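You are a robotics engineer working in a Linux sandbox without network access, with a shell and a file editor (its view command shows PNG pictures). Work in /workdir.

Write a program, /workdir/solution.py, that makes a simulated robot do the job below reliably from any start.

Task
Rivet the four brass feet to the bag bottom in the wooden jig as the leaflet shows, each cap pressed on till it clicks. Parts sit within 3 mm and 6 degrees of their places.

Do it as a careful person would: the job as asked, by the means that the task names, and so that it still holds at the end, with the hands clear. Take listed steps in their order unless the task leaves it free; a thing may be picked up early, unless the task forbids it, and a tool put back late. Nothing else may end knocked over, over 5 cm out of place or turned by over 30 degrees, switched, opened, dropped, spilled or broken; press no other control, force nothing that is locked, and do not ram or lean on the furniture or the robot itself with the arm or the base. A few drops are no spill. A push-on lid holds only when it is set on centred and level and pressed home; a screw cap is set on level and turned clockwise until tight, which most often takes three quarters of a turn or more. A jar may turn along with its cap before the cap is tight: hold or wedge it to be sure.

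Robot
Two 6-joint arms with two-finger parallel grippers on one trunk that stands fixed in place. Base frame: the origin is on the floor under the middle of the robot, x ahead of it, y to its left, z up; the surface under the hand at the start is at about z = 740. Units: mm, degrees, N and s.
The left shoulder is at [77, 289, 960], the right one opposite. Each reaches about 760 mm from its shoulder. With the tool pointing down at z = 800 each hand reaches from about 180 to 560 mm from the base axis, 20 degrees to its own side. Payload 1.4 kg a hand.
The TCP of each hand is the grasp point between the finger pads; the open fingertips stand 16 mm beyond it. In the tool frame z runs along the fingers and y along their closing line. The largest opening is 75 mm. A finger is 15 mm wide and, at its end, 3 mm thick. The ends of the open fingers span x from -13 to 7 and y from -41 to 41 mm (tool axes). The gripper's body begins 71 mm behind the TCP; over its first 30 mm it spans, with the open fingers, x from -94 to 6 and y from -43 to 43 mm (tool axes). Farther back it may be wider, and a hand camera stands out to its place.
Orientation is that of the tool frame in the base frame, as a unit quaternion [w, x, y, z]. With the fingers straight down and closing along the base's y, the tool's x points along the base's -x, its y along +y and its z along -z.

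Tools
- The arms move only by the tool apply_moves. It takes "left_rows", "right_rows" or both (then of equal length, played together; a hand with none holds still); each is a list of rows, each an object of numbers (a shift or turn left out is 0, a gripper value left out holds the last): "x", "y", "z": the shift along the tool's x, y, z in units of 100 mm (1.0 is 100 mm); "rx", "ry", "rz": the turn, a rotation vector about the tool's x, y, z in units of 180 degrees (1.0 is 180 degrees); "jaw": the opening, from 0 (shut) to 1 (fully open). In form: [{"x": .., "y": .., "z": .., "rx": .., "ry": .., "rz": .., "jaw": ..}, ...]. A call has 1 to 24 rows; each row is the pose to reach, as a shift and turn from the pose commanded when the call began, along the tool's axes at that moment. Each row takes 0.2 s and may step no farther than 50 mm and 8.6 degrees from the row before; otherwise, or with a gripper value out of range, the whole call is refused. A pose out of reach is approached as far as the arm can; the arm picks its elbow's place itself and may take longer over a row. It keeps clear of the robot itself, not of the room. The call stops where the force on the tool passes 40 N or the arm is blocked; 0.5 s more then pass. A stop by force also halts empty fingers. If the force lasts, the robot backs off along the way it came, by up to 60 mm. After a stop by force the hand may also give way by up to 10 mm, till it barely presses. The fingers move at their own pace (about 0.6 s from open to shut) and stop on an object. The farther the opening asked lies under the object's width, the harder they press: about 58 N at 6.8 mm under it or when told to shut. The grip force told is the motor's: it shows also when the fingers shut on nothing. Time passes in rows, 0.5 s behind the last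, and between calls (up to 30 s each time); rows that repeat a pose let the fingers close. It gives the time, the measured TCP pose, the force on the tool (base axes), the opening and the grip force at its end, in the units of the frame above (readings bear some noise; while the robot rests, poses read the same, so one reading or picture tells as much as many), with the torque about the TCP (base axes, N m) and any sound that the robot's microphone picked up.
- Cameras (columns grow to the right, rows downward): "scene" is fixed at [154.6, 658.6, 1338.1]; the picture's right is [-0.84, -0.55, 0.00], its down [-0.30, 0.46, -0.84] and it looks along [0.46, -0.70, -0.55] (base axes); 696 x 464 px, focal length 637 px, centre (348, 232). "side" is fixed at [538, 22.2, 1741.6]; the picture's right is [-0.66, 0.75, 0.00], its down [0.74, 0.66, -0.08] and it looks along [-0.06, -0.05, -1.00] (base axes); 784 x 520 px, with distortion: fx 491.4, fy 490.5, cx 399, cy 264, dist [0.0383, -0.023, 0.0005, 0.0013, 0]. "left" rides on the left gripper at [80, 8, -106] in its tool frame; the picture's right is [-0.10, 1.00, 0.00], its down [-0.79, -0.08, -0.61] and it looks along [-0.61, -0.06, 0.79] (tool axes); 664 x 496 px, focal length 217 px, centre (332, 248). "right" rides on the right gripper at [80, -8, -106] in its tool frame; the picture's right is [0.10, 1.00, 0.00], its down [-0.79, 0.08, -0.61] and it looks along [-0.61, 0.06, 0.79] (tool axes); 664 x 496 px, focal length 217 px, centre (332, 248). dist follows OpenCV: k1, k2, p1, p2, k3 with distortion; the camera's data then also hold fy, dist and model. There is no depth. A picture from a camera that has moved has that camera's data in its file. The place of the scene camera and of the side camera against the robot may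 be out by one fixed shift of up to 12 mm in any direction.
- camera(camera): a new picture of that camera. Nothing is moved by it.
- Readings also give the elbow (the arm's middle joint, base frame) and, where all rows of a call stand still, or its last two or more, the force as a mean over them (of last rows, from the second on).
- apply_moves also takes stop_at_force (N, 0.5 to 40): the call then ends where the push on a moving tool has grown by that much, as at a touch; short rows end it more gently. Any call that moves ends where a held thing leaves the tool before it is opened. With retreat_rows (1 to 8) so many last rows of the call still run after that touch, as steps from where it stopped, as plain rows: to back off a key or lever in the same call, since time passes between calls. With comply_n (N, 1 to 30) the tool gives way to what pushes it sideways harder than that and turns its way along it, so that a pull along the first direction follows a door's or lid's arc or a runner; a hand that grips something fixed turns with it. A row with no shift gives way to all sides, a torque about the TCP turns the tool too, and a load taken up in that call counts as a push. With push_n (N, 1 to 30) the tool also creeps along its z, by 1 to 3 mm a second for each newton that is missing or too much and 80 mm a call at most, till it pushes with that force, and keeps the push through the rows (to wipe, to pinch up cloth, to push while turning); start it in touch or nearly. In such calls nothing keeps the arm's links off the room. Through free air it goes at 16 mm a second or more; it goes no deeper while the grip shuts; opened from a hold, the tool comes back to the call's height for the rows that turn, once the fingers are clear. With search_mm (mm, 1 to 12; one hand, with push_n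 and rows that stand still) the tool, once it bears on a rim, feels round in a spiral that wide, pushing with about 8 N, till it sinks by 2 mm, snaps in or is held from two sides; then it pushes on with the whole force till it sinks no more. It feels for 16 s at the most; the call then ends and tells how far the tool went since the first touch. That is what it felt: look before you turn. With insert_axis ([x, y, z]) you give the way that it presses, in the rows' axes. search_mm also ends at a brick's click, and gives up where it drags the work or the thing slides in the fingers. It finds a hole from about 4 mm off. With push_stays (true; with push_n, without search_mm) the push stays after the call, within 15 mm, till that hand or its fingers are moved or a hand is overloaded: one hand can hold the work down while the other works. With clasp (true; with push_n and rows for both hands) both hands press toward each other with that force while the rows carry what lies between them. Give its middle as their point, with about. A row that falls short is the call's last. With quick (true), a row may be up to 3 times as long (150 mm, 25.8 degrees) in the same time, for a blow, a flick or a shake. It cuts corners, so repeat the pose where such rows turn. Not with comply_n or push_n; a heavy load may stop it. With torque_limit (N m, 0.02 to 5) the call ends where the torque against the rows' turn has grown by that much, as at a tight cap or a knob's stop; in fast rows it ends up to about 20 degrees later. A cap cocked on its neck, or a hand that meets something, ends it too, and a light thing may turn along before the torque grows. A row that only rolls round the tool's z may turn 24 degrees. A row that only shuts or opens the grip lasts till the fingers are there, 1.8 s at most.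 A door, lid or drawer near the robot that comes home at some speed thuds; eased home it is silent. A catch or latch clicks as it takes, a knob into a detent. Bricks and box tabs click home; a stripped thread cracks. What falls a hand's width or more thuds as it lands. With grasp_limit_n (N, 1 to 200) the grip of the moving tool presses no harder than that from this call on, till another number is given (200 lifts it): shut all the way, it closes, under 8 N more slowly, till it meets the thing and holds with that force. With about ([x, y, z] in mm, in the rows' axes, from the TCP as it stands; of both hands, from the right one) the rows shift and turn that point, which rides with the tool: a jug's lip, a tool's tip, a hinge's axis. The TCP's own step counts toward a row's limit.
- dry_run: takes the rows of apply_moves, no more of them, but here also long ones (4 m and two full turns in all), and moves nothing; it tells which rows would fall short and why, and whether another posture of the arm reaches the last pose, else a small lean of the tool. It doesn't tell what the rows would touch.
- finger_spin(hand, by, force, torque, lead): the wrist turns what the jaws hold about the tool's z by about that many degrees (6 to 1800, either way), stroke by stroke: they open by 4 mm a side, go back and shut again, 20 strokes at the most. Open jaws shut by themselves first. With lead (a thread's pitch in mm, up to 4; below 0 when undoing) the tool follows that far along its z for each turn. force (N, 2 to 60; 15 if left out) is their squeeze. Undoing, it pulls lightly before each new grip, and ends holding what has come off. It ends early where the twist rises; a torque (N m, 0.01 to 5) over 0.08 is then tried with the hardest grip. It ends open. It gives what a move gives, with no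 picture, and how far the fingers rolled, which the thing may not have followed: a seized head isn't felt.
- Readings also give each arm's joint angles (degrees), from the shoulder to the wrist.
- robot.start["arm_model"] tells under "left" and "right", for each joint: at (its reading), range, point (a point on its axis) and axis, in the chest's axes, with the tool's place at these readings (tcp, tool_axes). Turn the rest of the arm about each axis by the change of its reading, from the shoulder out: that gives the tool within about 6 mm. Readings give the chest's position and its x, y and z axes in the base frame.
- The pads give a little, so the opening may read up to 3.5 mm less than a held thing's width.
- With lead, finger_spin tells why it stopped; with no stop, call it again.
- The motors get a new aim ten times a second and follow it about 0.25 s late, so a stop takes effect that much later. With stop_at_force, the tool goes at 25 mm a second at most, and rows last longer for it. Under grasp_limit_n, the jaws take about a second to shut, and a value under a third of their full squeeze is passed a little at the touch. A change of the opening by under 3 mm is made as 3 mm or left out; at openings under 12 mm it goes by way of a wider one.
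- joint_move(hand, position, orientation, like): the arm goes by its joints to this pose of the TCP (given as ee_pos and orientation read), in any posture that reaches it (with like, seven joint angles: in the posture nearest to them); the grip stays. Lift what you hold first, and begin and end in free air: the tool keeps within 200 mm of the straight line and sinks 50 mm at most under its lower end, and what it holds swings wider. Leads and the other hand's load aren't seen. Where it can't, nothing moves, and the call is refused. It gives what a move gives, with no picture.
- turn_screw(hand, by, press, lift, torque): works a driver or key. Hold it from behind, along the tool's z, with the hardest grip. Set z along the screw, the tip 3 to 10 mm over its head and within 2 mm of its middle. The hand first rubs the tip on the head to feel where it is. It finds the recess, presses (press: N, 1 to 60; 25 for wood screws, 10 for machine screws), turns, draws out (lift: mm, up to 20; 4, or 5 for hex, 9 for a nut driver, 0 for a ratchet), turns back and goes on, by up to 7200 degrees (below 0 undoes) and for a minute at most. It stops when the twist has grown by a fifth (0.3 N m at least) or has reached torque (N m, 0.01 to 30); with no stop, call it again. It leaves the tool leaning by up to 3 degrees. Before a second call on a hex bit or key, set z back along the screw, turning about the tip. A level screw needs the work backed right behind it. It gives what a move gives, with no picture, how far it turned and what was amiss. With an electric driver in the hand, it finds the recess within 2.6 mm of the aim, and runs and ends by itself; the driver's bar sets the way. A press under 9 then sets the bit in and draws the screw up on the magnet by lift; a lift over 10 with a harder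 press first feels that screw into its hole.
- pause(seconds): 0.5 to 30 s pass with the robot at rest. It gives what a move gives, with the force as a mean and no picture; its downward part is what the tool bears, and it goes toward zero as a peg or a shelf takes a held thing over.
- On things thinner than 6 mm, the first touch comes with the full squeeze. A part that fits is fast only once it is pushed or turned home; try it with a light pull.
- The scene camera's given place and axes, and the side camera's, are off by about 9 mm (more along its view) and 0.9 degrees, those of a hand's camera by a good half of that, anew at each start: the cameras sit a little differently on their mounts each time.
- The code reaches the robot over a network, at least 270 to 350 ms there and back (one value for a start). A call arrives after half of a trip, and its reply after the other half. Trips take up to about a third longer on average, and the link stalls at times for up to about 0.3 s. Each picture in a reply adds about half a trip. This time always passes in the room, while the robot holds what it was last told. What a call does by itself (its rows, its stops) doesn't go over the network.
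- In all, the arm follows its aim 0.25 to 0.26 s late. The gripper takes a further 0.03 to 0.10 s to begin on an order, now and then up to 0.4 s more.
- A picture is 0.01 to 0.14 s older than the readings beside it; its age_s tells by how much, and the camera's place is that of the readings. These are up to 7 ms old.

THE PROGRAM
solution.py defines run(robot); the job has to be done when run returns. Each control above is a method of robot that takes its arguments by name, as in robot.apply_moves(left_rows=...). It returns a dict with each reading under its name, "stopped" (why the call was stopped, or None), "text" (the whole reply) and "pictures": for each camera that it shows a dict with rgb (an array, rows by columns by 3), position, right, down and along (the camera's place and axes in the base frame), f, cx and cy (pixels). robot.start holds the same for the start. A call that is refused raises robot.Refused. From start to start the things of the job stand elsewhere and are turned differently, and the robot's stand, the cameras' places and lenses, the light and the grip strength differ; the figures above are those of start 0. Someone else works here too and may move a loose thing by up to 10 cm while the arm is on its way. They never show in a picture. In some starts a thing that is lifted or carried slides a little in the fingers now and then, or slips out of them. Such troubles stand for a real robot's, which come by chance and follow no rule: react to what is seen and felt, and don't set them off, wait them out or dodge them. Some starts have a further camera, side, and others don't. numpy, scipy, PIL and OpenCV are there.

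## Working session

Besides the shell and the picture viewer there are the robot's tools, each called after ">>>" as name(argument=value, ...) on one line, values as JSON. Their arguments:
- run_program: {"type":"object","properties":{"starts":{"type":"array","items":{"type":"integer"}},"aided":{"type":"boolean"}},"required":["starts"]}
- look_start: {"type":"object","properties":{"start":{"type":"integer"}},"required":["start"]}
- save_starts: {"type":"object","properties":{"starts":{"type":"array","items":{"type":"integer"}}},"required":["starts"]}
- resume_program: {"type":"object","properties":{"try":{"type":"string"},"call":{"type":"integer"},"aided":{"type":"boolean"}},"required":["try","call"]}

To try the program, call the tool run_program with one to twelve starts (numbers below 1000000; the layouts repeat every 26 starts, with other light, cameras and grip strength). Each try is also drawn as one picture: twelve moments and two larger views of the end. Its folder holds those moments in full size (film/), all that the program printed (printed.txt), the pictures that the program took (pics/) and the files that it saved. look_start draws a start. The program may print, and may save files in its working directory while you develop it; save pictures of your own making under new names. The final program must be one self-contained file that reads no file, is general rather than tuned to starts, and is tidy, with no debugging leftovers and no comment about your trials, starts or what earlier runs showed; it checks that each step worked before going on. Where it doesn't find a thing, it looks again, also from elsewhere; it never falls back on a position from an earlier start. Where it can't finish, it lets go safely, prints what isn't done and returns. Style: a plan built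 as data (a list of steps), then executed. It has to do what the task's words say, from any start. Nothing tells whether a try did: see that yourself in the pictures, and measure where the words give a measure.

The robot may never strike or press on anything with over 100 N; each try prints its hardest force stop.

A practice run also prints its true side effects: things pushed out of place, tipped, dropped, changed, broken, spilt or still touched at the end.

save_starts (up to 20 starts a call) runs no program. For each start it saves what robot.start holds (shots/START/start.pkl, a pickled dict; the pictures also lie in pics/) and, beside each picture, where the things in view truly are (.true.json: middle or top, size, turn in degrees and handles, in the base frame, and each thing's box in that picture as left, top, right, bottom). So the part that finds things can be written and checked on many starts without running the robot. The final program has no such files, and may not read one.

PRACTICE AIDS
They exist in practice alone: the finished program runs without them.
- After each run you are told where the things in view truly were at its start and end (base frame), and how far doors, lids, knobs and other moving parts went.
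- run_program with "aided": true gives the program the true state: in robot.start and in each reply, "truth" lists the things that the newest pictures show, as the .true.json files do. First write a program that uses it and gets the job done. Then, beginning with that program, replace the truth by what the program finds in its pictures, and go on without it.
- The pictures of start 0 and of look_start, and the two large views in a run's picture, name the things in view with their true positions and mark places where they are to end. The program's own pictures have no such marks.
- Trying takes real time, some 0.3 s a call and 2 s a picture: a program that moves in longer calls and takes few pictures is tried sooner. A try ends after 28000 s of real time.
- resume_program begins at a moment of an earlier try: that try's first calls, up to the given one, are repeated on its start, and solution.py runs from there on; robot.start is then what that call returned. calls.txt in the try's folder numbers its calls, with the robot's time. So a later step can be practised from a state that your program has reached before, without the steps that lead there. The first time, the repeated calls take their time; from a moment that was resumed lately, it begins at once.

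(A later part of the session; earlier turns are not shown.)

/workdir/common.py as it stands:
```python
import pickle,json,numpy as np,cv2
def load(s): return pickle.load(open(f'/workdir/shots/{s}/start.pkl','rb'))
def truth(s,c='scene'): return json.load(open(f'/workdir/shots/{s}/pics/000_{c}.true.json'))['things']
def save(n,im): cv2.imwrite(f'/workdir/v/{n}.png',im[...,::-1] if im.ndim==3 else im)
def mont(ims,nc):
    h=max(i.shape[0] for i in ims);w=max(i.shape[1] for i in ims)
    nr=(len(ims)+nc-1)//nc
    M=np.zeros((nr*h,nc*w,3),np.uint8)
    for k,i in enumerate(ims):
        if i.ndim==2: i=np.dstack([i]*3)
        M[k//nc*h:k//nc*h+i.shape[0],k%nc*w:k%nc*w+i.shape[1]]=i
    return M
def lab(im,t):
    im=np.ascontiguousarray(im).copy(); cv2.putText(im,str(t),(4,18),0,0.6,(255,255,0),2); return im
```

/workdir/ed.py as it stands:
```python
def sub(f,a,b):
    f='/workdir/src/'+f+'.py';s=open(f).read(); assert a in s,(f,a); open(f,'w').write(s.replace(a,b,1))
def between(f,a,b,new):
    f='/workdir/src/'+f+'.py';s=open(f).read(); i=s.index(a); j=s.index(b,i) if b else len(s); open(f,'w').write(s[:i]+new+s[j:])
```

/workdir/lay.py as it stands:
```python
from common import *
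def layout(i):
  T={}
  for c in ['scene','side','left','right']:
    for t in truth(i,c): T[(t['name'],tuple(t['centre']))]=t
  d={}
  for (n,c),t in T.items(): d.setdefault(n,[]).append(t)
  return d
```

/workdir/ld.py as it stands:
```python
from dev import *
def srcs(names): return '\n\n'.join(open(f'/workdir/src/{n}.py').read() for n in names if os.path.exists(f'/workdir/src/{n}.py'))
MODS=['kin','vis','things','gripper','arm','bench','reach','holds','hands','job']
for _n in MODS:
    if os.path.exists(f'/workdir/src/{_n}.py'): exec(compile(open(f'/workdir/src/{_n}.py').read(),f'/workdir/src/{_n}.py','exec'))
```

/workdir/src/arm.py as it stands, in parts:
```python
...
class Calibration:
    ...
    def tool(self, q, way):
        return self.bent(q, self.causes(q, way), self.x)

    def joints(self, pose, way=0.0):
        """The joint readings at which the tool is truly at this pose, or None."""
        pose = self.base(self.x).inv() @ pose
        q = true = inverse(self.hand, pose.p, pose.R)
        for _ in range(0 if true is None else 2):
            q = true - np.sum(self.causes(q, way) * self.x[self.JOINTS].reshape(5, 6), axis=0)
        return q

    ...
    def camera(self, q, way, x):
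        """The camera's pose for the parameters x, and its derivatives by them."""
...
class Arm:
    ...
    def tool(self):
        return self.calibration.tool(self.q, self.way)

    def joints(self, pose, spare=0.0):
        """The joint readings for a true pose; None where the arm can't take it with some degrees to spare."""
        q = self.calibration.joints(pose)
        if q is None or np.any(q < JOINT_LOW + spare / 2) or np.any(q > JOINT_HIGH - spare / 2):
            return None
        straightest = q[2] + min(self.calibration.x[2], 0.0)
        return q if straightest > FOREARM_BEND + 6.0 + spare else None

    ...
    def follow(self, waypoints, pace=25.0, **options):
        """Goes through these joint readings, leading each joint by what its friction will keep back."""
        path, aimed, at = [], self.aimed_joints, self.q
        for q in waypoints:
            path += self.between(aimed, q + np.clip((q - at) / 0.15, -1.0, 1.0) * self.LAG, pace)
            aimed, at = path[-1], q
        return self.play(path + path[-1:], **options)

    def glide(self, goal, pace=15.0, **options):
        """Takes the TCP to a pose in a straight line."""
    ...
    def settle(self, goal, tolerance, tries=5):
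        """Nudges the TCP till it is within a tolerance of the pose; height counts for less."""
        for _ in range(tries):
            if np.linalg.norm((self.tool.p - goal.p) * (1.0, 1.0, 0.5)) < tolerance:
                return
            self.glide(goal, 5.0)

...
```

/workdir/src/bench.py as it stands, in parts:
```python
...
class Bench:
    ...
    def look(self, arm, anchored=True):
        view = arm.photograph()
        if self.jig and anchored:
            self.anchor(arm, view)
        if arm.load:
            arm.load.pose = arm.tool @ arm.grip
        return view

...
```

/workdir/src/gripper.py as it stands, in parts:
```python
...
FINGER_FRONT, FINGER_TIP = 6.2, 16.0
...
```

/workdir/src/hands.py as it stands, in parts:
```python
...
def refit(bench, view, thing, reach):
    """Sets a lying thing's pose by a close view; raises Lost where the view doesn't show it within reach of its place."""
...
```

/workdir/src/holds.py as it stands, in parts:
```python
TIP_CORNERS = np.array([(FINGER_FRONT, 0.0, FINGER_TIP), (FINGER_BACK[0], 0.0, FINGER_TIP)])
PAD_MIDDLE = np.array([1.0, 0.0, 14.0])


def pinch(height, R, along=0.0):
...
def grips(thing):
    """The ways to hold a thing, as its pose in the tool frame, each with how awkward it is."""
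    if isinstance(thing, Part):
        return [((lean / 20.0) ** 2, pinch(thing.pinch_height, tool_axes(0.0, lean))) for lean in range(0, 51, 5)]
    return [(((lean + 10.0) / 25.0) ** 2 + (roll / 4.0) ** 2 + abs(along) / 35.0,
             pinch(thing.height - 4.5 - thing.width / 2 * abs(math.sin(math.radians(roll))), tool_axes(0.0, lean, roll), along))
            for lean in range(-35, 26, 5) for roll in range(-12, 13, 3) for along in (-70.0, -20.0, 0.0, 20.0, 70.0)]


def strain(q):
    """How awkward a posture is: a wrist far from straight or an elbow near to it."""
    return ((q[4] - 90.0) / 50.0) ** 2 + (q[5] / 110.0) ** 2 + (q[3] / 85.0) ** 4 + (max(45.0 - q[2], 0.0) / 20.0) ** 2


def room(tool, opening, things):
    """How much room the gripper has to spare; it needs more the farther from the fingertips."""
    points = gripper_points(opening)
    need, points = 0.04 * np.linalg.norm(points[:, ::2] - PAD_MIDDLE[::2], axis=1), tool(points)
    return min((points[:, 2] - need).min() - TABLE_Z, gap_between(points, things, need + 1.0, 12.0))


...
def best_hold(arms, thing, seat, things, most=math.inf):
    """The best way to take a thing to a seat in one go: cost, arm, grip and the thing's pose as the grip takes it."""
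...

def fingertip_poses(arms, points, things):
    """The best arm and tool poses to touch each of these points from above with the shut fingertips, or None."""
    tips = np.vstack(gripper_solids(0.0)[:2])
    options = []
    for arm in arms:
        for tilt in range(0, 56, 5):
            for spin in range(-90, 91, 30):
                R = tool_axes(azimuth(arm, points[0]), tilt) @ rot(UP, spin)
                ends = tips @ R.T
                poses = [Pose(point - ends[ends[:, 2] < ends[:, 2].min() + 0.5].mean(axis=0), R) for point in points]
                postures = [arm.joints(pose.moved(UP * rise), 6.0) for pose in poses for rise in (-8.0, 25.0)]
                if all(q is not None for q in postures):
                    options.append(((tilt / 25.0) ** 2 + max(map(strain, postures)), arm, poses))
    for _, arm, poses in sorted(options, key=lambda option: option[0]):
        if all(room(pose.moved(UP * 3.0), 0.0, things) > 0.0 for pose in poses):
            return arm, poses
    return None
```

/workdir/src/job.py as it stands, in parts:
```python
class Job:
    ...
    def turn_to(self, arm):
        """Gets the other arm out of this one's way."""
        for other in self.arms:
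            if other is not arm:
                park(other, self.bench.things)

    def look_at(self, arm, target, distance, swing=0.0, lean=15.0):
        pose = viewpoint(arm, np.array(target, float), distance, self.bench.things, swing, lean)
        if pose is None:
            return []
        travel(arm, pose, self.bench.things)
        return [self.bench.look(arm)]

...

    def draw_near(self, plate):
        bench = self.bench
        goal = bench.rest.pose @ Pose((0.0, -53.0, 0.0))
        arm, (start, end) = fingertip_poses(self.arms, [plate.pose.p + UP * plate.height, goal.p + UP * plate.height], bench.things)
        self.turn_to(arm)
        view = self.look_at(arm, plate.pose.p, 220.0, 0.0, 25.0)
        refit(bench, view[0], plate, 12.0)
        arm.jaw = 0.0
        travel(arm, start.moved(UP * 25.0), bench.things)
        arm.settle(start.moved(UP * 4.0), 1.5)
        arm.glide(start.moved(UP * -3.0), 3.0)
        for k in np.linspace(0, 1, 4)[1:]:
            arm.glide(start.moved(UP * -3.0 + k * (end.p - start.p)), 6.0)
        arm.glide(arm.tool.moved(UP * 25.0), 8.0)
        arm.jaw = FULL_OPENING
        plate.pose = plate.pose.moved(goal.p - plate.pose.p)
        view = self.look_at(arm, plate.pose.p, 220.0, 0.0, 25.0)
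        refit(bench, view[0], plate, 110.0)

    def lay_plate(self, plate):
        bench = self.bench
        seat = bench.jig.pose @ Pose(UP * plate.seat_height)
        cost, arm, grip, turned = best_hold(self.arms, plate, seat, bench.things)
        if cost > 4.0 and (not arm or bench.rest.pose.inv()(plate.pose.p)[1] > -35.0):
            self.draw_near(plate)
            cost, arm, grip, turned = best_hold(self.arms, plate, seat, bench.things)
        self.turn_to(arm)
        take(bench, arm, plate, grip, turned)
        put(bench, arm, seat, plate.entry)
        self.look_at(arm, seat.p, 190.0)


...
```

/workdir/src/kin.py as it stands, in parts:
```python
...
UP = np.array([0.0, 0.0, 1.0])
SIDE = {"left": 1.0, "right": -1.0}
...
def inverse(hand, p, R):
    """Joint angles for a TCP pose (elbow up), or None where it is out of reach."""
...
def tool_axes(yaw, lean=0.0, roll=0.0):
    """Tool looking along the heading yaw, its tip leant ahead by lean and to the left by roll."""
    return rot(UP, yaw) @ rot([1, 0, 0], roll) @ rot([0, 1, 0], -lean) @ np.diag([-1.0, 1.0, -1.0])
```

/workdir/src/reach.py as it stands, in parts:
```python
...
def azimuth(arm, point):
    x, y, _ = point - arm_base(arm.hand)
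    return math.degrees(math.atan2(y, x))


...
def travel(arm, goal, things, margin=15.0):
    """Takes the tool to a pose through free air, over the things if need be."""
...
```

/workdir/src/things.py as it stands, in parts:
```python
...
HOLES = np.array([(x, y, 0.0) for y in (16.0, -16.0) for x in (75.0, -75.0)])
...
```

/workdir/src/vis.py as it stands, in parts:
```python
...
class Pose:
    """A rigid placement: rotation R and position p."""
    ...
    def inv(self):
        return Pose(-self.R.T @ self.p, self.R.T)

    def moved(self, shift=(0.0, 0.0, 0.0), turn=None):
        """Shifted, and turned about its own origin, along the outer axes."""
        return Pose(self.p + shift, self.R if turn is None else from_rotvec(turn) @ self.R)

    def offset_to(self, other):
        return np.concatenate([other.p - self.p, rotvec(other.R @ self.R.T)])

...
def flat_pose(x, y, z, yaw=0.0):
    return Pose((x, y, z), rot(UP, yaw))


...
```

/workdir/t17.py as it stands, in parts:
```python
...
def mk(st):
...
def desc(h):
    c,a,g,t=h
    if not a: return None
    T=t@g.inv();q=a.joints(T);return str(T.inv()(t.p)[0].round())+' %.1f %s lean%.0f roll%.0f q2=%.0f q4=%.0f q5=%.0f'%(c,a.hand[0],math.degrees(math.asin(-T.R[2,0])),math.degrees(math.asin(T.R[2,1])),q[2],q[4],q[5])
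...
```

View /workdir/v/m.png

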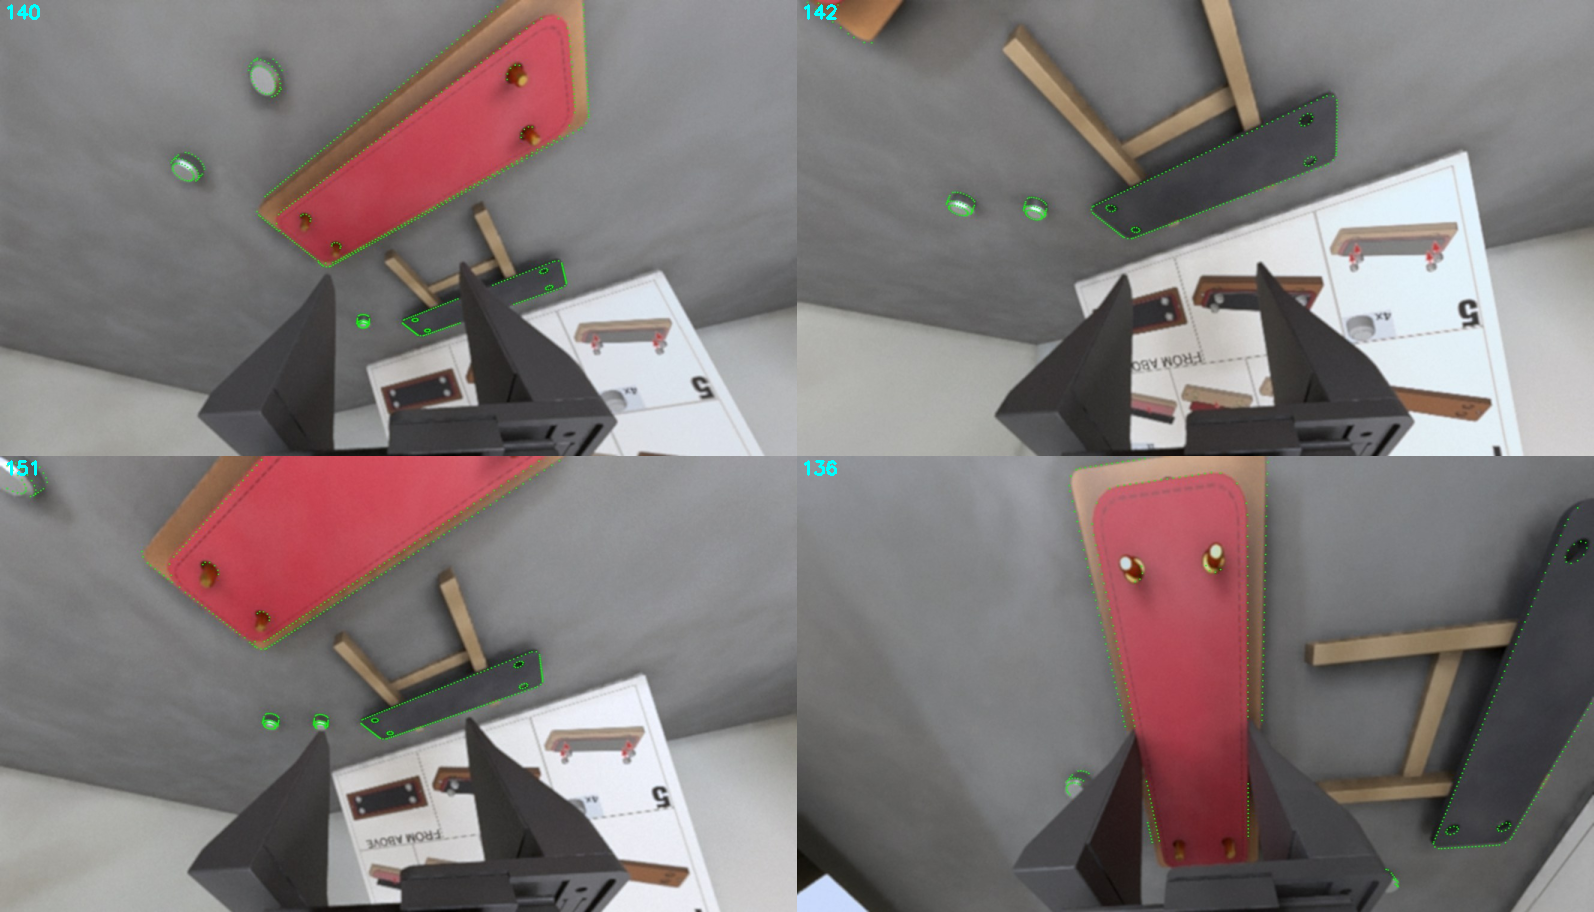

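```bash
cd /workdir; cat > e1.py <<'EOF'
from ed import *
between('holds','def fingertip_poses',None,'''def rake_path(arms, plate, goal, things):
    """The best arm, and tool poses in which its open fingertips draw a plate by the far edge to a goal; or None."""
    things = [thing for thing in things if thing is not plate]
    away = np.sign(plate.pose.R[0, 1])
    edge = np.array([0.0, away * plate.width / 2, plate.height])
    stops = [plate.pose.moved(away * 5.0 * plate.pose.R[:, 1])]
    offset = stops[0].offset_to(goal)
    stops += [stops[0].moved(*np.split(offset * k, 2)) for k in np.linspace(0.0, 1.0, 2 + int(np.linalg.norm(offset[:3]) / 20.0))[1:]]

    def easiest(arm, stop):
        options = []
        for lean in range(0, 56, 2):
            R = tool_axes(stop.yaw + 90.0 * away, lean)
            pose = Pose(stop(edge) - R @ (FINGER_FRONT, 0.0, FINGER_TIP - RAKE_DEPTH / math.cos(math.radians(lean))), R)
            postures = [arm.joints(pose.moved(UP * rise), 4.0) for rise in (0.0, 20.0)]
            if all(q is not None for q in postures):
                options.append(((lean / 25.0) ** 2 + strain(postures[0]) + max(-room(pose, RAKE_OPENING, things), 0.0), pose))
        return min(options, key=lambda option: option[0], default=(math.inf, None))

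    paths = [(arm, [easiest(arm, stop) for stop in stops]) for arm in arms]
    arm, path = min(paths, key=lambda option: max(cost for cost, _ in option[1]))
    return (arm, [pose for _, pose in path]) if max(cost for cost, _ in path) < 12.0 else None


def fingertip_pose(arms, point, things):
    """The best arm and tool pose to press on a point from above with the shut fingertips, or None."""
    options = []
    for arm in arms:
        for lean in range(0, 31, 5):
            R = tool_axes(azimuth(arm, point), lean)
            corner = TIP_CORNERS[0] if lean else TIP_CORNERS.mean(axis=0)
            pose = Pose(point - R @ corner, R)
            postures = [arm.joints(pose.moved(UP * rise), 6.0) for rise in (-8.0, 25.0)]
            if all(q is not None for q in postures) and room(pose.moved(UP * 3.0), 0.0, things) > 0.0:
                options.append(((lean / 15.0) ** 2 + max(map(strain, postures)), arm, pose))
    return min(options, key=lambda option: option[0])[1:] if options else None
''')
sub('holds','PAD_MIDDLE = np.array([1.0, 0.0, 14.0])\n','PAD_MIDDLE = np.array([1.0, 0.0, 14.0])\nRAKE_DEPTH, RAKE_OPENING = 5.5, 44.0\n')
between('job','    def draw_near','    def lay_plate','''    def draw_near(self, plate):
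        bench = self.bench
        rest = bench.rest.pose
        lane = max(-56.0, rest.inv()(bench.jig.pose((0.0, 84.0, 0.0)))[1])
        goal = rest @ flat_pose(0.0, lane, 0.0, 0.0 if plate.pose.R[:, 0] @ rest.R[:, 0] > 0 else 180.0)
        arm, path = rake_path(self.arms, plate, goal, bench.things)
        self.turn_to(arm)
        arm.jaw = RAKE_OPENING
        travel(arm, path[0].moved(UP * 20.0), bench.things)
        refit(bench, bench.look(arm), plate, 12.0)
        arm, path = rake_path([arm], plate, goal, bench.things)
        arm.settle(path[0].moved(UP * 10.0), 1.5)
        arm.settle(path[0], 1.5, 3)
        bench.look(arm, False)
        arm.follow([arm.calibration.joints(pose) for pose in path[1:]], 5.0)
        bench.look(arm, False)
        arm.glide(arm.tool.moved(UP * 25.0 + 5.0 * rest.R[:, 1]), 8.0)
        plate.pose = goal
        view = self.look_at(arm, plate.pose.p, 220.0, 0.0, 25.0)
        refit(bench, view[0], plate, 110.0)

''')
sub('holds','for roll in range(-12, 13, 3)','for roll in range(-6, 7, 3)')
EOF
python e1.py; cat t17.py
```

```text
from ld import *
exec(open('src/holds.py').read())
O=pickle.load(open('t10b.pkl','rb'))
class A(Arm):
    def __init__(s,h):
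        s.hand=h;s.calibration=Calibration(h,Pose((80,8*SIDE[h],-106)),np.eye(6));s.calibration.x[:]=0
arms=[A(h) for h in SIDE]
def mk(st):
    b=Bench()
    T=layout(st)['red bottom panel'][0];X=flat_pose(*T['centre'][:2],REST_Z,T['yaw'])@Pose(*O[st][1][1:3]).inv()
    for n,p,R,sl in O[st]:
        p,R=X(p),X.R@R
        if n=='Thing': b.leaflets.append(Thing(Pose(p,R),[Slab(*h,r,bo,to,*at[:2]) for h,r,bo,to,at in sl]))
        else:
            t=globals()[n](Pose(p,R))
            if n=='Foot': b.feet.append(t)
            elif n=='Cap': b.caps.append(t)
            else: setattr(b,n.lower(),t)
    return b
def desc(h):
    c,a,g,t=h
    if not a: return None
    T=t@g.inv();q=a.joints(T);return str(T.inv()(t.p)[0].round())+' %.1f %s lean%.0f roll%.0f q2=%.0f q4=%.0f q5=%.0f'%(c,a.hand[0],math.degrees(math.asin(-T.R[2,0])),math.degrees(math.asin(T.R[2,1])),q[2],q[4],q[5])
if __name__=='__main__':
  for st in O:
    b=mk(st);t0=time.time();print(st)
    for kind in (b.feet,b.panel,b.stiffener,b.caps):
        if isinstance(kind,list):
            left=list(kind)
            for hole in HOLES:
                seat=b.jig.pose@Pose(hole+UP*kind[0].seat_height)
                hs=[(best_hold(arms,p,seat,b.things),p) for p in left];h,p=min(hs,key=lambda x:x[0][0]);left.remove(p)
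                h[0]>4 and print('  ',p.name,p.pose.p[:2].round(),desc(h),'' if h[0]<6 else ('alone',desc(best_hold(arms,p,None,b.things))));p.pose=seat
        else:
            seat=b.jig.pose@Pose(UP*kind.seat_height);h=best_hold(arms,kind,seat,b.things);print('  ',kind.name,desc(h))
            if h[0]>5:
                p0=kind.pose
                for sh in ((0,-35,0),(0,-45,0),(0,-55,0),(25,-45,0),(-25,-45,0)):
                    kind.pose=p0;to=b.rest.pose@Pose(sh);r=fingertip_poses(arms,[kind.pose.p+UP*kind.height,to.p+UP*kind.height],b.things)
                    kind.pose=to;print('    drag',sh,r and (r[0].hand,round(math.degrees(math.acos(-r[1][0].R[2,2])))),desc(best_hold(arms,kind,seat,b.things)))
            kind.pose=seat
    print(round(time.time()-t0,1))
```

```bash
cd /workdir; cat > t28.py <<'EOF'
from t17 import *
for st in O:
    b=mk(st);print(st,'jig',b.jig.pose.p.round(),'rest',b.rest.pose.p.round(),round(b.rest.pose.yaw))
    for p,hole in zip(b.feet,HOLES): p.pose=b.jig.pose@Pose(hole+UP*p.seat_height)
    for kind in (b.panel,b.stiffener):
        t0=time.time()
        seat=b.jig.pose@Pose(UP*kind.seat_height);h=best_hold(arms,kind,seat,b.things);print('  ',kind.name,desc(h))
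        if h[0]>4:
            rest=b.rest.pose;lane=max(-56.0, rest.inv()(b.jig.pose((0.0, 84.0, 0.0)))[1]);goal=rest@Pose((0,lane,0))
            r=rake_path(arms,kind,goal,b.things)
            if r: print('     lane',round(lane),r[0].hand,[(round(math.degrees(math.asin(-T.R[2,0]))),round(r[0].joints(T)[2]),round(room(T,44,[t for t in b.things if t is not kind]),1)) for T in r[1]])
            else: print('     NO RAKE')
            kind.pose=goal;print('     ',desc(best_hold(arms,kind,seat,b.things)),round(time.time()-t0,1))
        kind.pose=seat
EOF
OMP_NUM_THREADS=1 python t28.py
```

```text
1 jig [461.  80. 756.] rest [600.  88. 754.] -93
   red panel 1.0 2.2 l lean-10 roll-0 q2=46 q4=80 q5=102
   stiffener None
     lane -55 left [(42, 39, 12.0), (38, 39, 12.0), (34, 39, 12.0), (30, 39, 12.0), (26, 38, np.float64(5.4)), (24, 45, np.float64(7.2)), (20, 44, 12.0)]
      1.0 2.3 l lean-10 roll-0 q2=53 q4=80 q5=102 1.2
2 jig [511. -19. 756.] rest [653.  15. 754.] -92
   red panel 57.0 7.3 r lean-35 roll3 q2=31 q4=57 q5=106
     lane -56 left [(44, 39, np.float64(4.3)), (40, 40, np.float64(11.3))]
      64.0 6.5 r lean-25 roll3 q2=36 q4=67 q5=107 0.5
   stiffener None
     NO RAKE
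      63.0 6.3 r lean-25 roll3 q2=36 q4=67 q5=107 0.5
4 jig [461.  79. 756.] rest [598.  70. 754.] -89
   red panel 1.0 2.3 l lean-10 roll0 q2=48 q4=81 q5=109
   stiffener None
     lane -53 left [(44, 39, np.float64(9.6)), (40, 42, 12.0), (34, 37, 12.0), (30, 40, np.float64(10.6)), (26, 41, np.float64(5.3)), (22, 43, 12.0)]
      1.0 2.4 l lean-10 roll0 q2=53 q4=81 q5=109 1.1
9 jig [462.  80. 756.] rest [603. 197. 754.] -90
   red panel 1.0 1.9 l lean-0 roll-0 q2=40 q4=90 q5=-73
   stiffener None
     lane -56 left [(36, 43, 12.0), (32, 44, 12.0), (28, 43, 12.0), (24, 43, 12.0), (20, 42, np.float64(5.3)), (16, 42, np.float64(7.4)), (14, 48, 12.0)]
      1.0 1.9 l lean-5 roll-0 q2=44 q4=95 q5=-71 1.2
12 jig [ 511. -120.  756.] rest [ 650. -125.  754.] -96
   red panel 1.0 3.4 r lean-20 roll3 q2=40 q4=71 q5=105
   stiffener None
     lane -55 right [(50, 26, np.float64(0.2)), (46, 30, np.float64(-1.0)), (44, 40, np.float64(3.3)), (40, 41, 12.0), (36, 41, np.float64(5.8)), (32, 41, np.float64(6.9)), (28, 40, 12.0)]
      -0.0 3.2 r lean-20 roll0 q2=39 q4=71 q5=105 0.8
13 jig [461. -70. 756.] rest [ 597. -134.  754.] -92
   red panel 1.0 2.1 r lean-5 roll0 q2=55 q4=85 q5=104
   stiffener None
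     lane -54 right [(38, 41, 12.0), (34, 41, 12.0), (30, 41, 12.0), (26, 40, 12.0), (22, 39, np.float64(5.4)), (20, 46, np.float64(7.0)), (16, 45, 12.0)]
      1.0 2.3 r lean5 roll0 q2=40 q4=85 q5=-66 1.3
14 jig [511. -20. 756.] rest [662.  -4. 754.] -93
   red panel 57.0 7.7 r lean-35 roll3 q2=26 q4=57 q5=105
     lane -56 left [(48, 35, np.float64(3.4)), (44, 37, np.float64(11.3))]
      64.0 6.1 r lean-25 roll3 q2=34 q4=67 q5=106 0.4
   stiffener None
     NO RAKE
      63.0 6.2 r lean-25 roll3 q2=34 q4=67 q5=106 0.4
17 jig [ 511. -121.  756.] rest [ 654. -120.  754.] -90
   red panel 1.0 5.3 r lean-20 roll6 q2=34 q4=71 q5=99
     lane -56 right [(32, 36, np.float64(4.6)), (30, 44, np.float64(11.3))]
      1.0 3.8 r lean-20 roll3 q2=34 q4=71 q5=99 0.7
   stiffener None
     lane -56 right [(54, 38, np.float64(2.2)), (50, 42, np.float64(-5.7)), (44, 37, np.float64(3.5)), (40, 39, 12.0), (36, 40, np.float64(5.6)), (32, 40, np.float64(7.4)), (28, 40, 12.0)]
      0.0 3.8 r lean-20 roll3 q2=34 q4=71 q5=99 0.6
```

```bash
cd /workdir; cat > t29.py <<'EOF'
from t17 import *
for st in (2,14,17,12):
    b=mk(st);print(st,'jig',b.jig.pose.p.round(),'rest',b.rest.pose.p.round(),round(b.rest.pose.yaw),'stiff',b.stiffener.pose.p.round(), 'leaflets',[l.pose.p.round() for l in b.leaflets])
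    for p,hole in zip(b.feet,HOLES): p.pose=b.jig.pose@Pose(hole+UP*p.seat_height)
    b.panel.pose=b.jig.pose@Pose(UP*9)
    plate=b.stiffener; stop=plate.pose@Pose((0,5,0))
    for off in (0,15,30):
     for arm in arms:
      s=''
      for lean in range(40,70,3):
        R = tool_axes(stop.yaw + 90.0, lean)
        pose = Pose(stop((-SIDE[arm.hand]*off,25,4)) - R @ (FINGER_FRONT, 0.0, FINGER_TIP - 5 / math.cos(math.radians(lean))), R)
        q=inverse(arm.hand,pose.p,pose.R)
        if q is not None: s+=' | l%d q2=%.0f q3=%.0f room %.0f'%(lean,q[2],q[3],room(pose,70 if off else 44,[t for t in b.things if t is not plate]))
      print('  ',off,arm.hand,s)
EOF
OMP_NUM_THREADS=1 python t29.py; python - <<'EOF'
import sys; sys.path.insert(0,'/workdir')
from lay import *
for i in range(26):
    d=layout(i); s=d.get('bottom stiffener'); j=[k for k in d if 'jig' in k]
    print(i, s and (s[0]['centre'], s[0]['yaw']), [d[k][0]['centre'] for k in j])
EOF
```

```text
2 jig [511. -19. 756.] rest [653.  15. 754.] -92 stiff [694.  12. 754.] leaflets [array([720., 450., 743.]), array([749., -20., 743.]), array([572., 360., 740.])]
   0 left  | l67 q2=21 q3=1 room -35
   0 right 
   15 left  | l64 q2=25 q3=3 room -26 | l67 q2=33 q3=-5 room -35
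   15 right 
   30 left  | l61 q2=25 q3=7 room -17 | l64 q2=35 q3=-2 room -26 | l67 q2=40 q3=-9 room -35
   30 right  | l67 q2=18 q3=4 room -35
14 jig [511. -20. 756.] rest [662.  -4. 754.] -93 stiff [703.  -7. 754.] leaflets [array([719., 447., 743.]), array([768., -19., 743.]), array([571., 361., 740.])]
   0 left 
   0 right 
   15 left 
   15 right 
   30 left 
   30 right  | l67 q2=22 q3=2 room -35
17 jig [ 511. -121.  756.] rest [ 654. -120.  754.] -90 stiff [ 696. -119.  754.] leaflets [array([721., 381., 743.]), array([ 757., -171.,  743.]), array([571., 264., 740.])]
   0 left 
   0 right  | l52 q2=31 q3=16 room 1 | l55 q2=41 q3=7 room 1 | l58 q2=48 q3=-1 room -8 | l61 q2=53 q3=-8 room -17 | l64 q2=57 q3=-14 room -26 | l67 q2=60 q3=-20 room -35
   15 left 
   15 right  | l49 q2=19 q3=26 room -0 | l52 q2=37 q3=13 room -0 | l55 q2=45 q3=4 room 0 | l58 q2=51 q3=-3 room -8 | l61 q2=56 q3=-10 room -17 | l64 q2=59 q3=-16 room -26 | l67 q2=62 q3=-22 room -35
   30 left 
   30 right  | l49 q2=30 q3=20 room 4 | l52 q2=41 q3=10 room -4 | l55 q2=48 q3=2 room -9 | l58 q2=54 q3=-5 room -9 | l61 q2=58 q3=-11 room -17 | l64 q2=62 q3=-17 room -26 | l67 q2=65 q3=-23 room -35
12 jig [ 511. -120.  756.] rest [ 650. -125.  754.] -96 stiff [ 691. -129.  754.] leaflets [array([725., 382., 743.]), array([764., -96., 743.]), array([575., 263., 740.])]
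   0 left 
   0 right  | l52 q2=36 q3=15 room -4 | l55 q2=44 q3=6 room -4 | l58 q2=50 q3=-1 room -8 | l61 q2=55 q3=-8 room -17 | l64 q2=59 q3=-14 room -26 | l67 q2=61 q3=-20 room -35
   15 left 
   15 right  | l49 q2=31 q3=21 room -0 | l52 q2=42 q3=11 room -5 | l55 q2=49 q3=4 room -5 | l58 q2=54 q3=-3 room -8 | l61 q2=59 q3=-10 room -17 | l64 q2=62 q3=-16 room -26 | l67 q2=65 q3=-22 room -35
   30 left 
   30 right  | l46 q2=23 q3=28 room 4 | l49 q2=38 q3=17 room 1 | l52 q2=47 q3=8 room -6 | l55 q2=53 q3=1 room -10 | l58 q2=58 q3=-6 room -10 | l61 q2=62 q3=-12 room -17 | l64 q2=65 q3=-18 room -26 | l67 q2=68 q3=-24 room -35
0 ([701.0, 57.0, 756.0], -97.0) []
1 ([643.0, 85.0, 756.0], -93.0) []
2 ([696.0, 14.0, 756.0], -92.0) []
3 ([647.0, -20.0, 756.0], -90.0) []
4 ([641.0, 71.0, 756.0], -89.0) []
5 ([648.0, -16.0, 756.0], -98.0) []
6 ([648.0, -29.0, 756.0], -94.0) []
7 ([632.0, -17.0, 756.0], -91.0) []
8 ([635.0, -40.0, 756.0], -92.0) []
9 ([646.0, 197.0, 756.0], -90.0) []
10 ([643.0, -10.0, 756.0], -82.0) []
11 ([642.0, 44.0, 756.0], -87.0) []
12 ([692.0, -128.0, 756.0], -96.0) []
13 ([639.0, -135.0, 756.0], -92.0) []
14 ([705.0, -7.0, 756.0], -93.0) []
15 ([665.0, 75.0, 756.0], -93.0) []
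16 ([661.0, -28.0, 756.0], -87.0) []
17 ([697.0, -120.0, 756.0], -90.0) []
18 ([647.0, -20.0, 756.0], -90.0) []
19 ([642.0, -37.0, 756.0], -92.0) []
20 ([644.0, -116.0, 756.0], -90.0) []
21 ([647.0, -70.0, 756.0], -90.0) []
22 ([648.0, -18.0, 756.0], -94.0) []
23 ([693.0, -7.0, 756.0], -91.0) []
24 ([647.0, -20.0, 756.0], -90.0) []
25 ([634.0, 30.0, 756.0], -88.0) []
```

```bash
cd /workdir; cp solution.py /tmp/sol_keep.py; cat > solution.py <<'EOF'
import numpy as np
from scipy.spatial.transform import Rotation
def run(robot):
    s=robot.start
    h='left'
    R=Rotation.from_quat(np.roll(s[h+'_orientation'],-1)).as_matrix()
    print(R.round(2), s[h+'_ee_pos'])
    def row(v):
        t=R.T@np.array(v,float)/100
        return dict(x=float(t[0]),y=float(t[1]),z=float(t[2]))
    down=list(map(float,R.T@[0,0,-1]))
    r=robot.apply_moves(left_rows=[row((0,0,0))]*8,push_n=8,insert_axis=down);print(r['text'])
    for k in range(3):
        r=robot.apply_moves(left_rows=[row((-2.5*(i+1),0,0)) for i in range(8)],push_n=8,insert_axis=down);print(r[h+'_ee_pos'],r[h+'_ft_force'],r['stopped'])
    r=robot.apply_moves(left_rows=[row((0,0,8*(i+1))) for i in range(6)])
    robot.camera(camera='scene')
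EOF
```

```text
(no output)
```

>>> resume_program(try="011_start4", call=145, aided=true)

```text
start 4: the program ran to its end; ended at 276 s after 6 calls; force stops 0; side effects: none; picture: runs/012_start4/film.png
truly, at the start (base frame, mm): red bottom panel middle [554.0, 69.0, 755.0], turned -89.0 degrees; bottom stiffener middle [641.0, 71.0, 756.0], turned -89.0 degrees; brass bag foot middle [473.0, 235.0, 754.0], turned 170.0 degrees; brass bag foot middle [516.0, 353.0, 754.0], turned 114.0 degrees; brass bag foot middle [459.0, 282.0, 754.0], turned 96.0 degrees; brass bag foot middle [578.0, 252.0, 754.0], turned 105.0 degrees; rivet cap middle [605.0, -72.0, 746.0], turned -73.0 degrees; rivet cap middle [377.0, 43.0, 746.0], turned -159.0 degrees; rivet cap middle [378.0, -46.0, 746.0], turned -171.0 degrees; rivet cap middle [574.0, -119.0, 746.0], turned 102.0 degrees; black cord lock plunger middle [460.0, 437.0, 763.0], turned -90.0 degrees; cord lock spring middle [460.0, 493.0, 755.0], turned -90.0 degrees; teal cord lock plunger middle [520.0, 437.0, 763.0], turned -90.0 degrees; cord lock spring middle [520.0, 493.0, 755.0], turned -90.0 degrees; spring block middle [520.0, 465.0, 746.0], turned -90.0 degrees; red cord lock plunger middle [580.0, 437.0, 763.0], turned -90.0 degrees
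truly, at the end (base frame, mm): red bottom panel middle [459.0, 80.0, 765.0], turned 90.0 degrees; bottom stiffener middle [642.0, 69.0, 756.0], turned -89.0 degrees; brass bag foot middle [476.0, 156.0, 764.0], turned 169.0 degrees; brass bag foot middle [444.0, 5.0, 764.0], turned 69.0 degrees; brass bag foot middle [476.0, 5.0, 764.0], turned 66.0 degrees; brass bag foot middle [444.0, 155.0, 764.0], turned 88.0 degrees; rivet cap middle [605.0, -72.0, 746.0], turned -73.0 degrees; rivet cap middle [377.0, 43.0, 746.0], turned -159.0 degrees; rivet cap middle [378.0, -46.0, 746.0], turned -171.0 degrees; rivet cap middle [574.0, -119.0, 746.0], turned 102.0 degrees; panel rest middle [599.0, 69.0, 747.0], turned -89.0 degrees; leaflet middle [818.0, 49.0, 873.0], turned -89.0 degrees; red cord lock plunger middle [580.0, 437.0, 763.0], turned -90.0 degrees; teal cord lock plunger middle [520.0, 437.0, 763.0], turned -90.0 degrees; black cord lock plunger middle [460.0, 437.0, 763.0], turned -90.0 degrees; spring block middle [520.0, 465.0, 746.0], turned -90.0 degrees
[[-0.38 -0.84  0.39]
 [-0.93  0.34 -0.17]
 [ 0.01 -0.43 -0.9 ]] [636.4, 72.4, 773.0]
t: 264.7
left_ee_pos: [639.0, 70.6, 771.5]
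left_orientation: [0.121, -0.543, 0.808, -0.193]
left_ft_force: [-3.0, 1.7, 5.4]
left_mean force: [-3.12, 1.62, 4.63]
left_moment: [0.08, 0.04, -0.02]
left_grip_width: 0.0
left_grip_force: 0.4
left_joint angles: [16.7, 72.9, 0.0, 42.7, 38.3, 86.7, 85.2]
left_elbow: [320.9, 221.9, 1038.2]
right_ee_pos: [307.1, -433.8, 930.8]
right_orientation: [-0.005, 0.236, 0.972, -0.015]
right_ft_force: [0.0, -0.5, -0.3]
right_mean force: [0.17, -0.17, -0.01]
right_moment: [0.02, 0.0, -0.02]
right_grip_width: 75.0
right_grip_force: 0.0
right_joint angles: [-27.4, 12.7, 0.0, 101.7, 65.8, 91.8, 0.0]
right_elbow: [128.9, -335.9, 1218.1]
left joints allow a turn about the tool's z of: [20.0, -30.0]
chest position: [-0.1, -0.1, 960.0]
chest axes: [[1.0, 0.0, 0.0002], [0.0, 1.0, 0.0], [-0.0002, 0.0, 1.0]]
[637.6, 69.1, 770.8] [1.6, 1.4, 6.3] None
[635.6, 68.3, 769.1] [2.8, 1.6, 6.2] None
[640.2, 68.0, 774.0] [0.4, 1.0, -0.6] stopped in row 8 (left hand): the arm was blocked (hand on something outside); the commanded pose is now the measured one
```

```bash
cd /workdir; python - <<'EOF'
import sys; sys.path.insert(0,'/workdir')
from lay import *
d=layout(14)
for k,v in d.items(): print(k, {a:b for a,b in v[0].items() if a not in('name',)})
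for i in range(26):
    d=layout(i); r=d.get('panel rest'); s=d['bottom stiffener'][0]; p=d['red bottom panel'][0]; l=d.get('leaflet')
    print(i, r and (r[0]['centre'],r[0]['yaw']), s['centre'][:2],s['yaw'],p['centre'][:2],p['yaw'], l and [(x['centre'][:2],x['yaw']) for x in l])
EOF
cat > solution.py <<'EOF'
import numpy as np
from scipy.spatial.transform import Rotation
def run(robot):
    s=robot.start
    h='left'
    R=Rotation.from_quat(np.roll(s[h+'_orientation'],-1)).as_matrix()
    def row(v):
        t=R.T@np.array(v,float)/100
        return dict(x=float(t[0]),y=float(t[1]),z=float(t[2]))
    def go(v,n=8):
        r=robot.apply_moves(left_rows=[row(np.array(v)*(i+1)/n) for i in range(n)],stop_at_force=10);print(r[h+'_ee_pos'],r[h+'_ft_force'],r['stopped'])
    go((0,0,15));go((-75,0,0));go((0,0,-25));go((0,55,0),16);go((0,-20,40))
    robot.camera(camera='scene')
EOF
```

```text
red bottom panel {'centre': [618.0, -2.0, 755.0], 'size': [200.0, 58.0, 3.0], 'yaw': -93.0, 'tilt': 0, 'foot_top_z': [754.0, 757.0], 'box': [477, 306, 523, 323]}
bottom stiffener {'centre': [705.0, -7.0, 756.0], 'size': [184.0, 50.0, 4.0], 'yaw': -93.0, 'tilt': 0, 'foot_top_z': [754.0, 758.0], 'box': [466, 327, 501, 339]}
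brass bag foot {'centre': [422.0, 46.0, 754.0], 'size': [18.0, 18.0, 29.0], 'yaw': 69.0, 'tilt': 0, 'foot_top_z': [740.0, 769.0], 'box': [543, 254, 559, 266]}
rivet cap {'centre': [556.0, -155.0, 746.0], 'size': [16.0, 16.0, 12.0], 'yaw': -70.0, 'tilt': 0, 'foot_top_z': [740.0, 752.0]}
cord lock spring {'centre': [510.0, 393.0, 755.0], 'size': [12.0, 12.0, 14.0], 'yaw': -90.0, 'tilt': 0, 'foot_top_z': [748.0, 762.0]}
black cord lock plunger {'centre': [510.0, 337.0, 763.0], 'size': [20.0, 20.0, 30.0], 'yaw': -90.0, 'tilt': 0, 'foot_top_z': [748.0, 778.0], 'box': [624, 291, 643, 303]}
teal cord lock plunger {'centre': [570.0, 337.0, 763.0], 'size': [20.0, 20.0, 30.0], 'yaw': -90.0, 'tilt': 0, 'foot_top_z': [748.0, 778.0], 'box': [604, 306, 622, 318]}
spring block {'centre': [570.0, 365.0, 746.0], 'size': [124.0, 180.0, 12.0], 'yaw': -90.0, 'tilt': 0, 'foot_top_z': [740.0, 752.0], 'box': [569, 281, 664, 328]}
0 ([659.0, 62.0, 747.0], -97.0) [701.0, 57.0] -97.0 [615.0, 68.0] -97.0 None
1 ([601.0, 87.0, 747.0], -93.0) [643.0, 85.0] -93.0 [556.0, 90.0] -93.0 None
2 ([654.0, 15.0, 747.0], -92.0) [696.0, 14.0] -92.0 [609.0, 17.0] -92.0 None
3 None [647.0, -20.0] -90.0 [560.0, -20.0] -90.0 None
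4 None [641.0, 71.0] -89.0 [554.0, 69.0] -89.0 None
5 None [648.0, -16.0] -98.0 [562.0, -4.0] -98.0 None
6 None [648.0, -29.0] -94.0 [561.0, -23.0] -94.0 None
7 ([590.0, -17.0, 747.0], -91.0) [632.0, -17.0] -91.0 [545.0, -16.0] -91.0 None
8 ([593.0, -39.0, 747.0], -92.0) [635.0, -40.0] -92.0 [548.0, -38.0] -92.0 None
9 ([604.0, 197.0, 747.0], -90.0) [646.0, 197.0] -90.0 [559.0, 197.0] -90.0 None
10 ([601.0, -16.0, 747.0], -82.0) [643.0, -10.0] -82.0 [557.0, -22.0] -82.0 None
11 ([600.0, 41.0, 747.0], -87.0) [642.0, 44.0] -87.0 [555.0, 39.0] -87.0 None
12 None [692.0, -128.0] -96.0 [606.0, -120.0] -96.0 None
13 ([597.0, -133.0, 747.0], -92.0) [639.0, -135.0] -92.0 [553.0, -132.0] -92.0 None
14 None [705.0, -7.0] -93.0 [618.0, -2.0] -93.0 None
15 None [665.0, 75.0] -93.0 [578.0, 79.0] -93.0 None
16 None [661.0, -28.0] -87.0 [574.0, -32.0] -87.0 None
17 None [697.0, -120.0] -90.0 [610.0, -120.0] -90.0 None
18 ([605.0, -20.0, 747.0], -90.0) [647.0, -20.0] -90.0 [560.0, -20.0] -90.0 None
19 ([600.0, -36.0, 747.0], -92.0) [642.0, -37.0] -92.0 [555.0, -34.0] -92.0 None
20 ([602.0, -116.0, 747.0], -90.0) [644.0, -116.0] -90.0 [557.0, -116.0] -90.0 None
21 ([605.0, -70.0, 747.0], -90.0) [647.0, -70.0] -90.0 [560.0, -70.0] -90.0 None
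22 None [648.0, -18.0] -94.0 [561.0, -11.0] -94.0 None
23 None [693.0, -7.0] -91.0 [606.0, -6.0] -91.0 None
24 ([605.0, -20.0, 747.0], -90.0) [647.0, -20.0] -90.0 [560.0, -20.0] -90.0 None
25 None [634.0, 30.0] -88.0 [547.0, 26.0] -88.0 None
```

>>> resume_program(try="011_start4", call=145, aided=true)

```text
start 4: the program ran to its end; ended at 279 s after 6 calls; force stops 0; side effects: none; picture: runs/013_start4/film.png
truly, at the start (base frame, mm): red bottom panel middle [554.0, 69.0, 755.0], turned -89.0 degrees; bottom stiffener middle [641.0, 71.0, 756.0], turned -89.0 degrees; brass bag foot middle [473.0, 235.0, 754.0], turned 170.0 degrees; brass bag foot middle [516.0, 353.0, 754.0], turned 114.0 degrees; brass bag foot middle [459.0, 282.0, 754.0], turned 96.0 degrees; brass bag foot middle [578.0, 252.0, 754.0], turned 105.0 degrees; rivet cap middle [605.0, -72.0, 746.0], turned -73.0 degrees; rivet cap middle [377.0, 43.0, 746.0], turned -159.0 degrees; rivet cap middle [378.0, -46.0, 746.0], turned -171.0 degrees; rivet cap middle [574.0, -119.0, 746.0], turned 102.0 degrees; black cord lock plunger middle [460.0, 437.0, 763.0], turned -90.0 degrees; cord lock spring middle [460.0, 493.0, 755.0], turned -90.0 degrees; teal cord lock plunger middle [520.0, 437.0, 763.0], turned -90.0 degrees; cord lock spring middle [520.0, 493.0, 755.0], turned -90.0 degrees; spring block middle [520.0, 465.0, 746.0], turned -90.0 degrees; red cord lock plunger middle [580.0, 437.0, 763.0], turned -90.0 degrees
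truly, at the end (base frame, mm): red bottom panel middle [459.0, 80.0, 765.0], turned 90.0 degrees; bottom stiffener middle [636.0, 79.0, 756.0], turned -100.0 degrees; brass bag foot middle [476.0, 156.0, 764.0], turned 169.0 degrees; brass bag foot middle [444.0, 5.0, 764.0], turned 69.0 degrees; brass bag foot middle [476.0, 5.0, 764.0], turned 66.0 degrees; brass bag foot middle [444.0, 155.0, 764.0], turned 88.0 degrees; rivet cap middle [605.0, -72.0, 746.0], turned -73.0 degrees; rivet cap middle [377.0, 43.0, 746.0], turned -159.0 degrees; rivet cap middle [378.0, -46.0, 746.0], turned -171.0 degrees; rivet cap middle [574.0, -119.0, 746.0], turned 102.0 degrees; panel rest middle [595.0, 87.0, 747.0], turned -100.0 degrees; leaflet middle [818.0, 49.0, 873.0], turned -89.0 degrees; red cord lock plunger middle [580.0, 437.0, 763.0], turned -90.0 degrees; teal cord lock plunger middle [520.0, 437.0, 763.0], turned -90.0 degrees; black cord lock plunger middle [460.0, 437.0, 763.0], turned -90.0 degrees; spring block middle [520.0, 465.0, 746.0], turned -90.0 degrees
[633.5, 73.0, 775.3] [0.5, 0.2, -0.1] None
[558.8, 73.9, 778.0] [2.9, -1.4, -1.0] None
[559.6, 72.4, 760.6] [0.6, -0.2, -0.5] None
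[562.1, 118.6, 758.9] [1.0, -2.2, 0.6] None
[559.0, 109.8, 789.6] [-0.2, 0.2, -0.3] None
```

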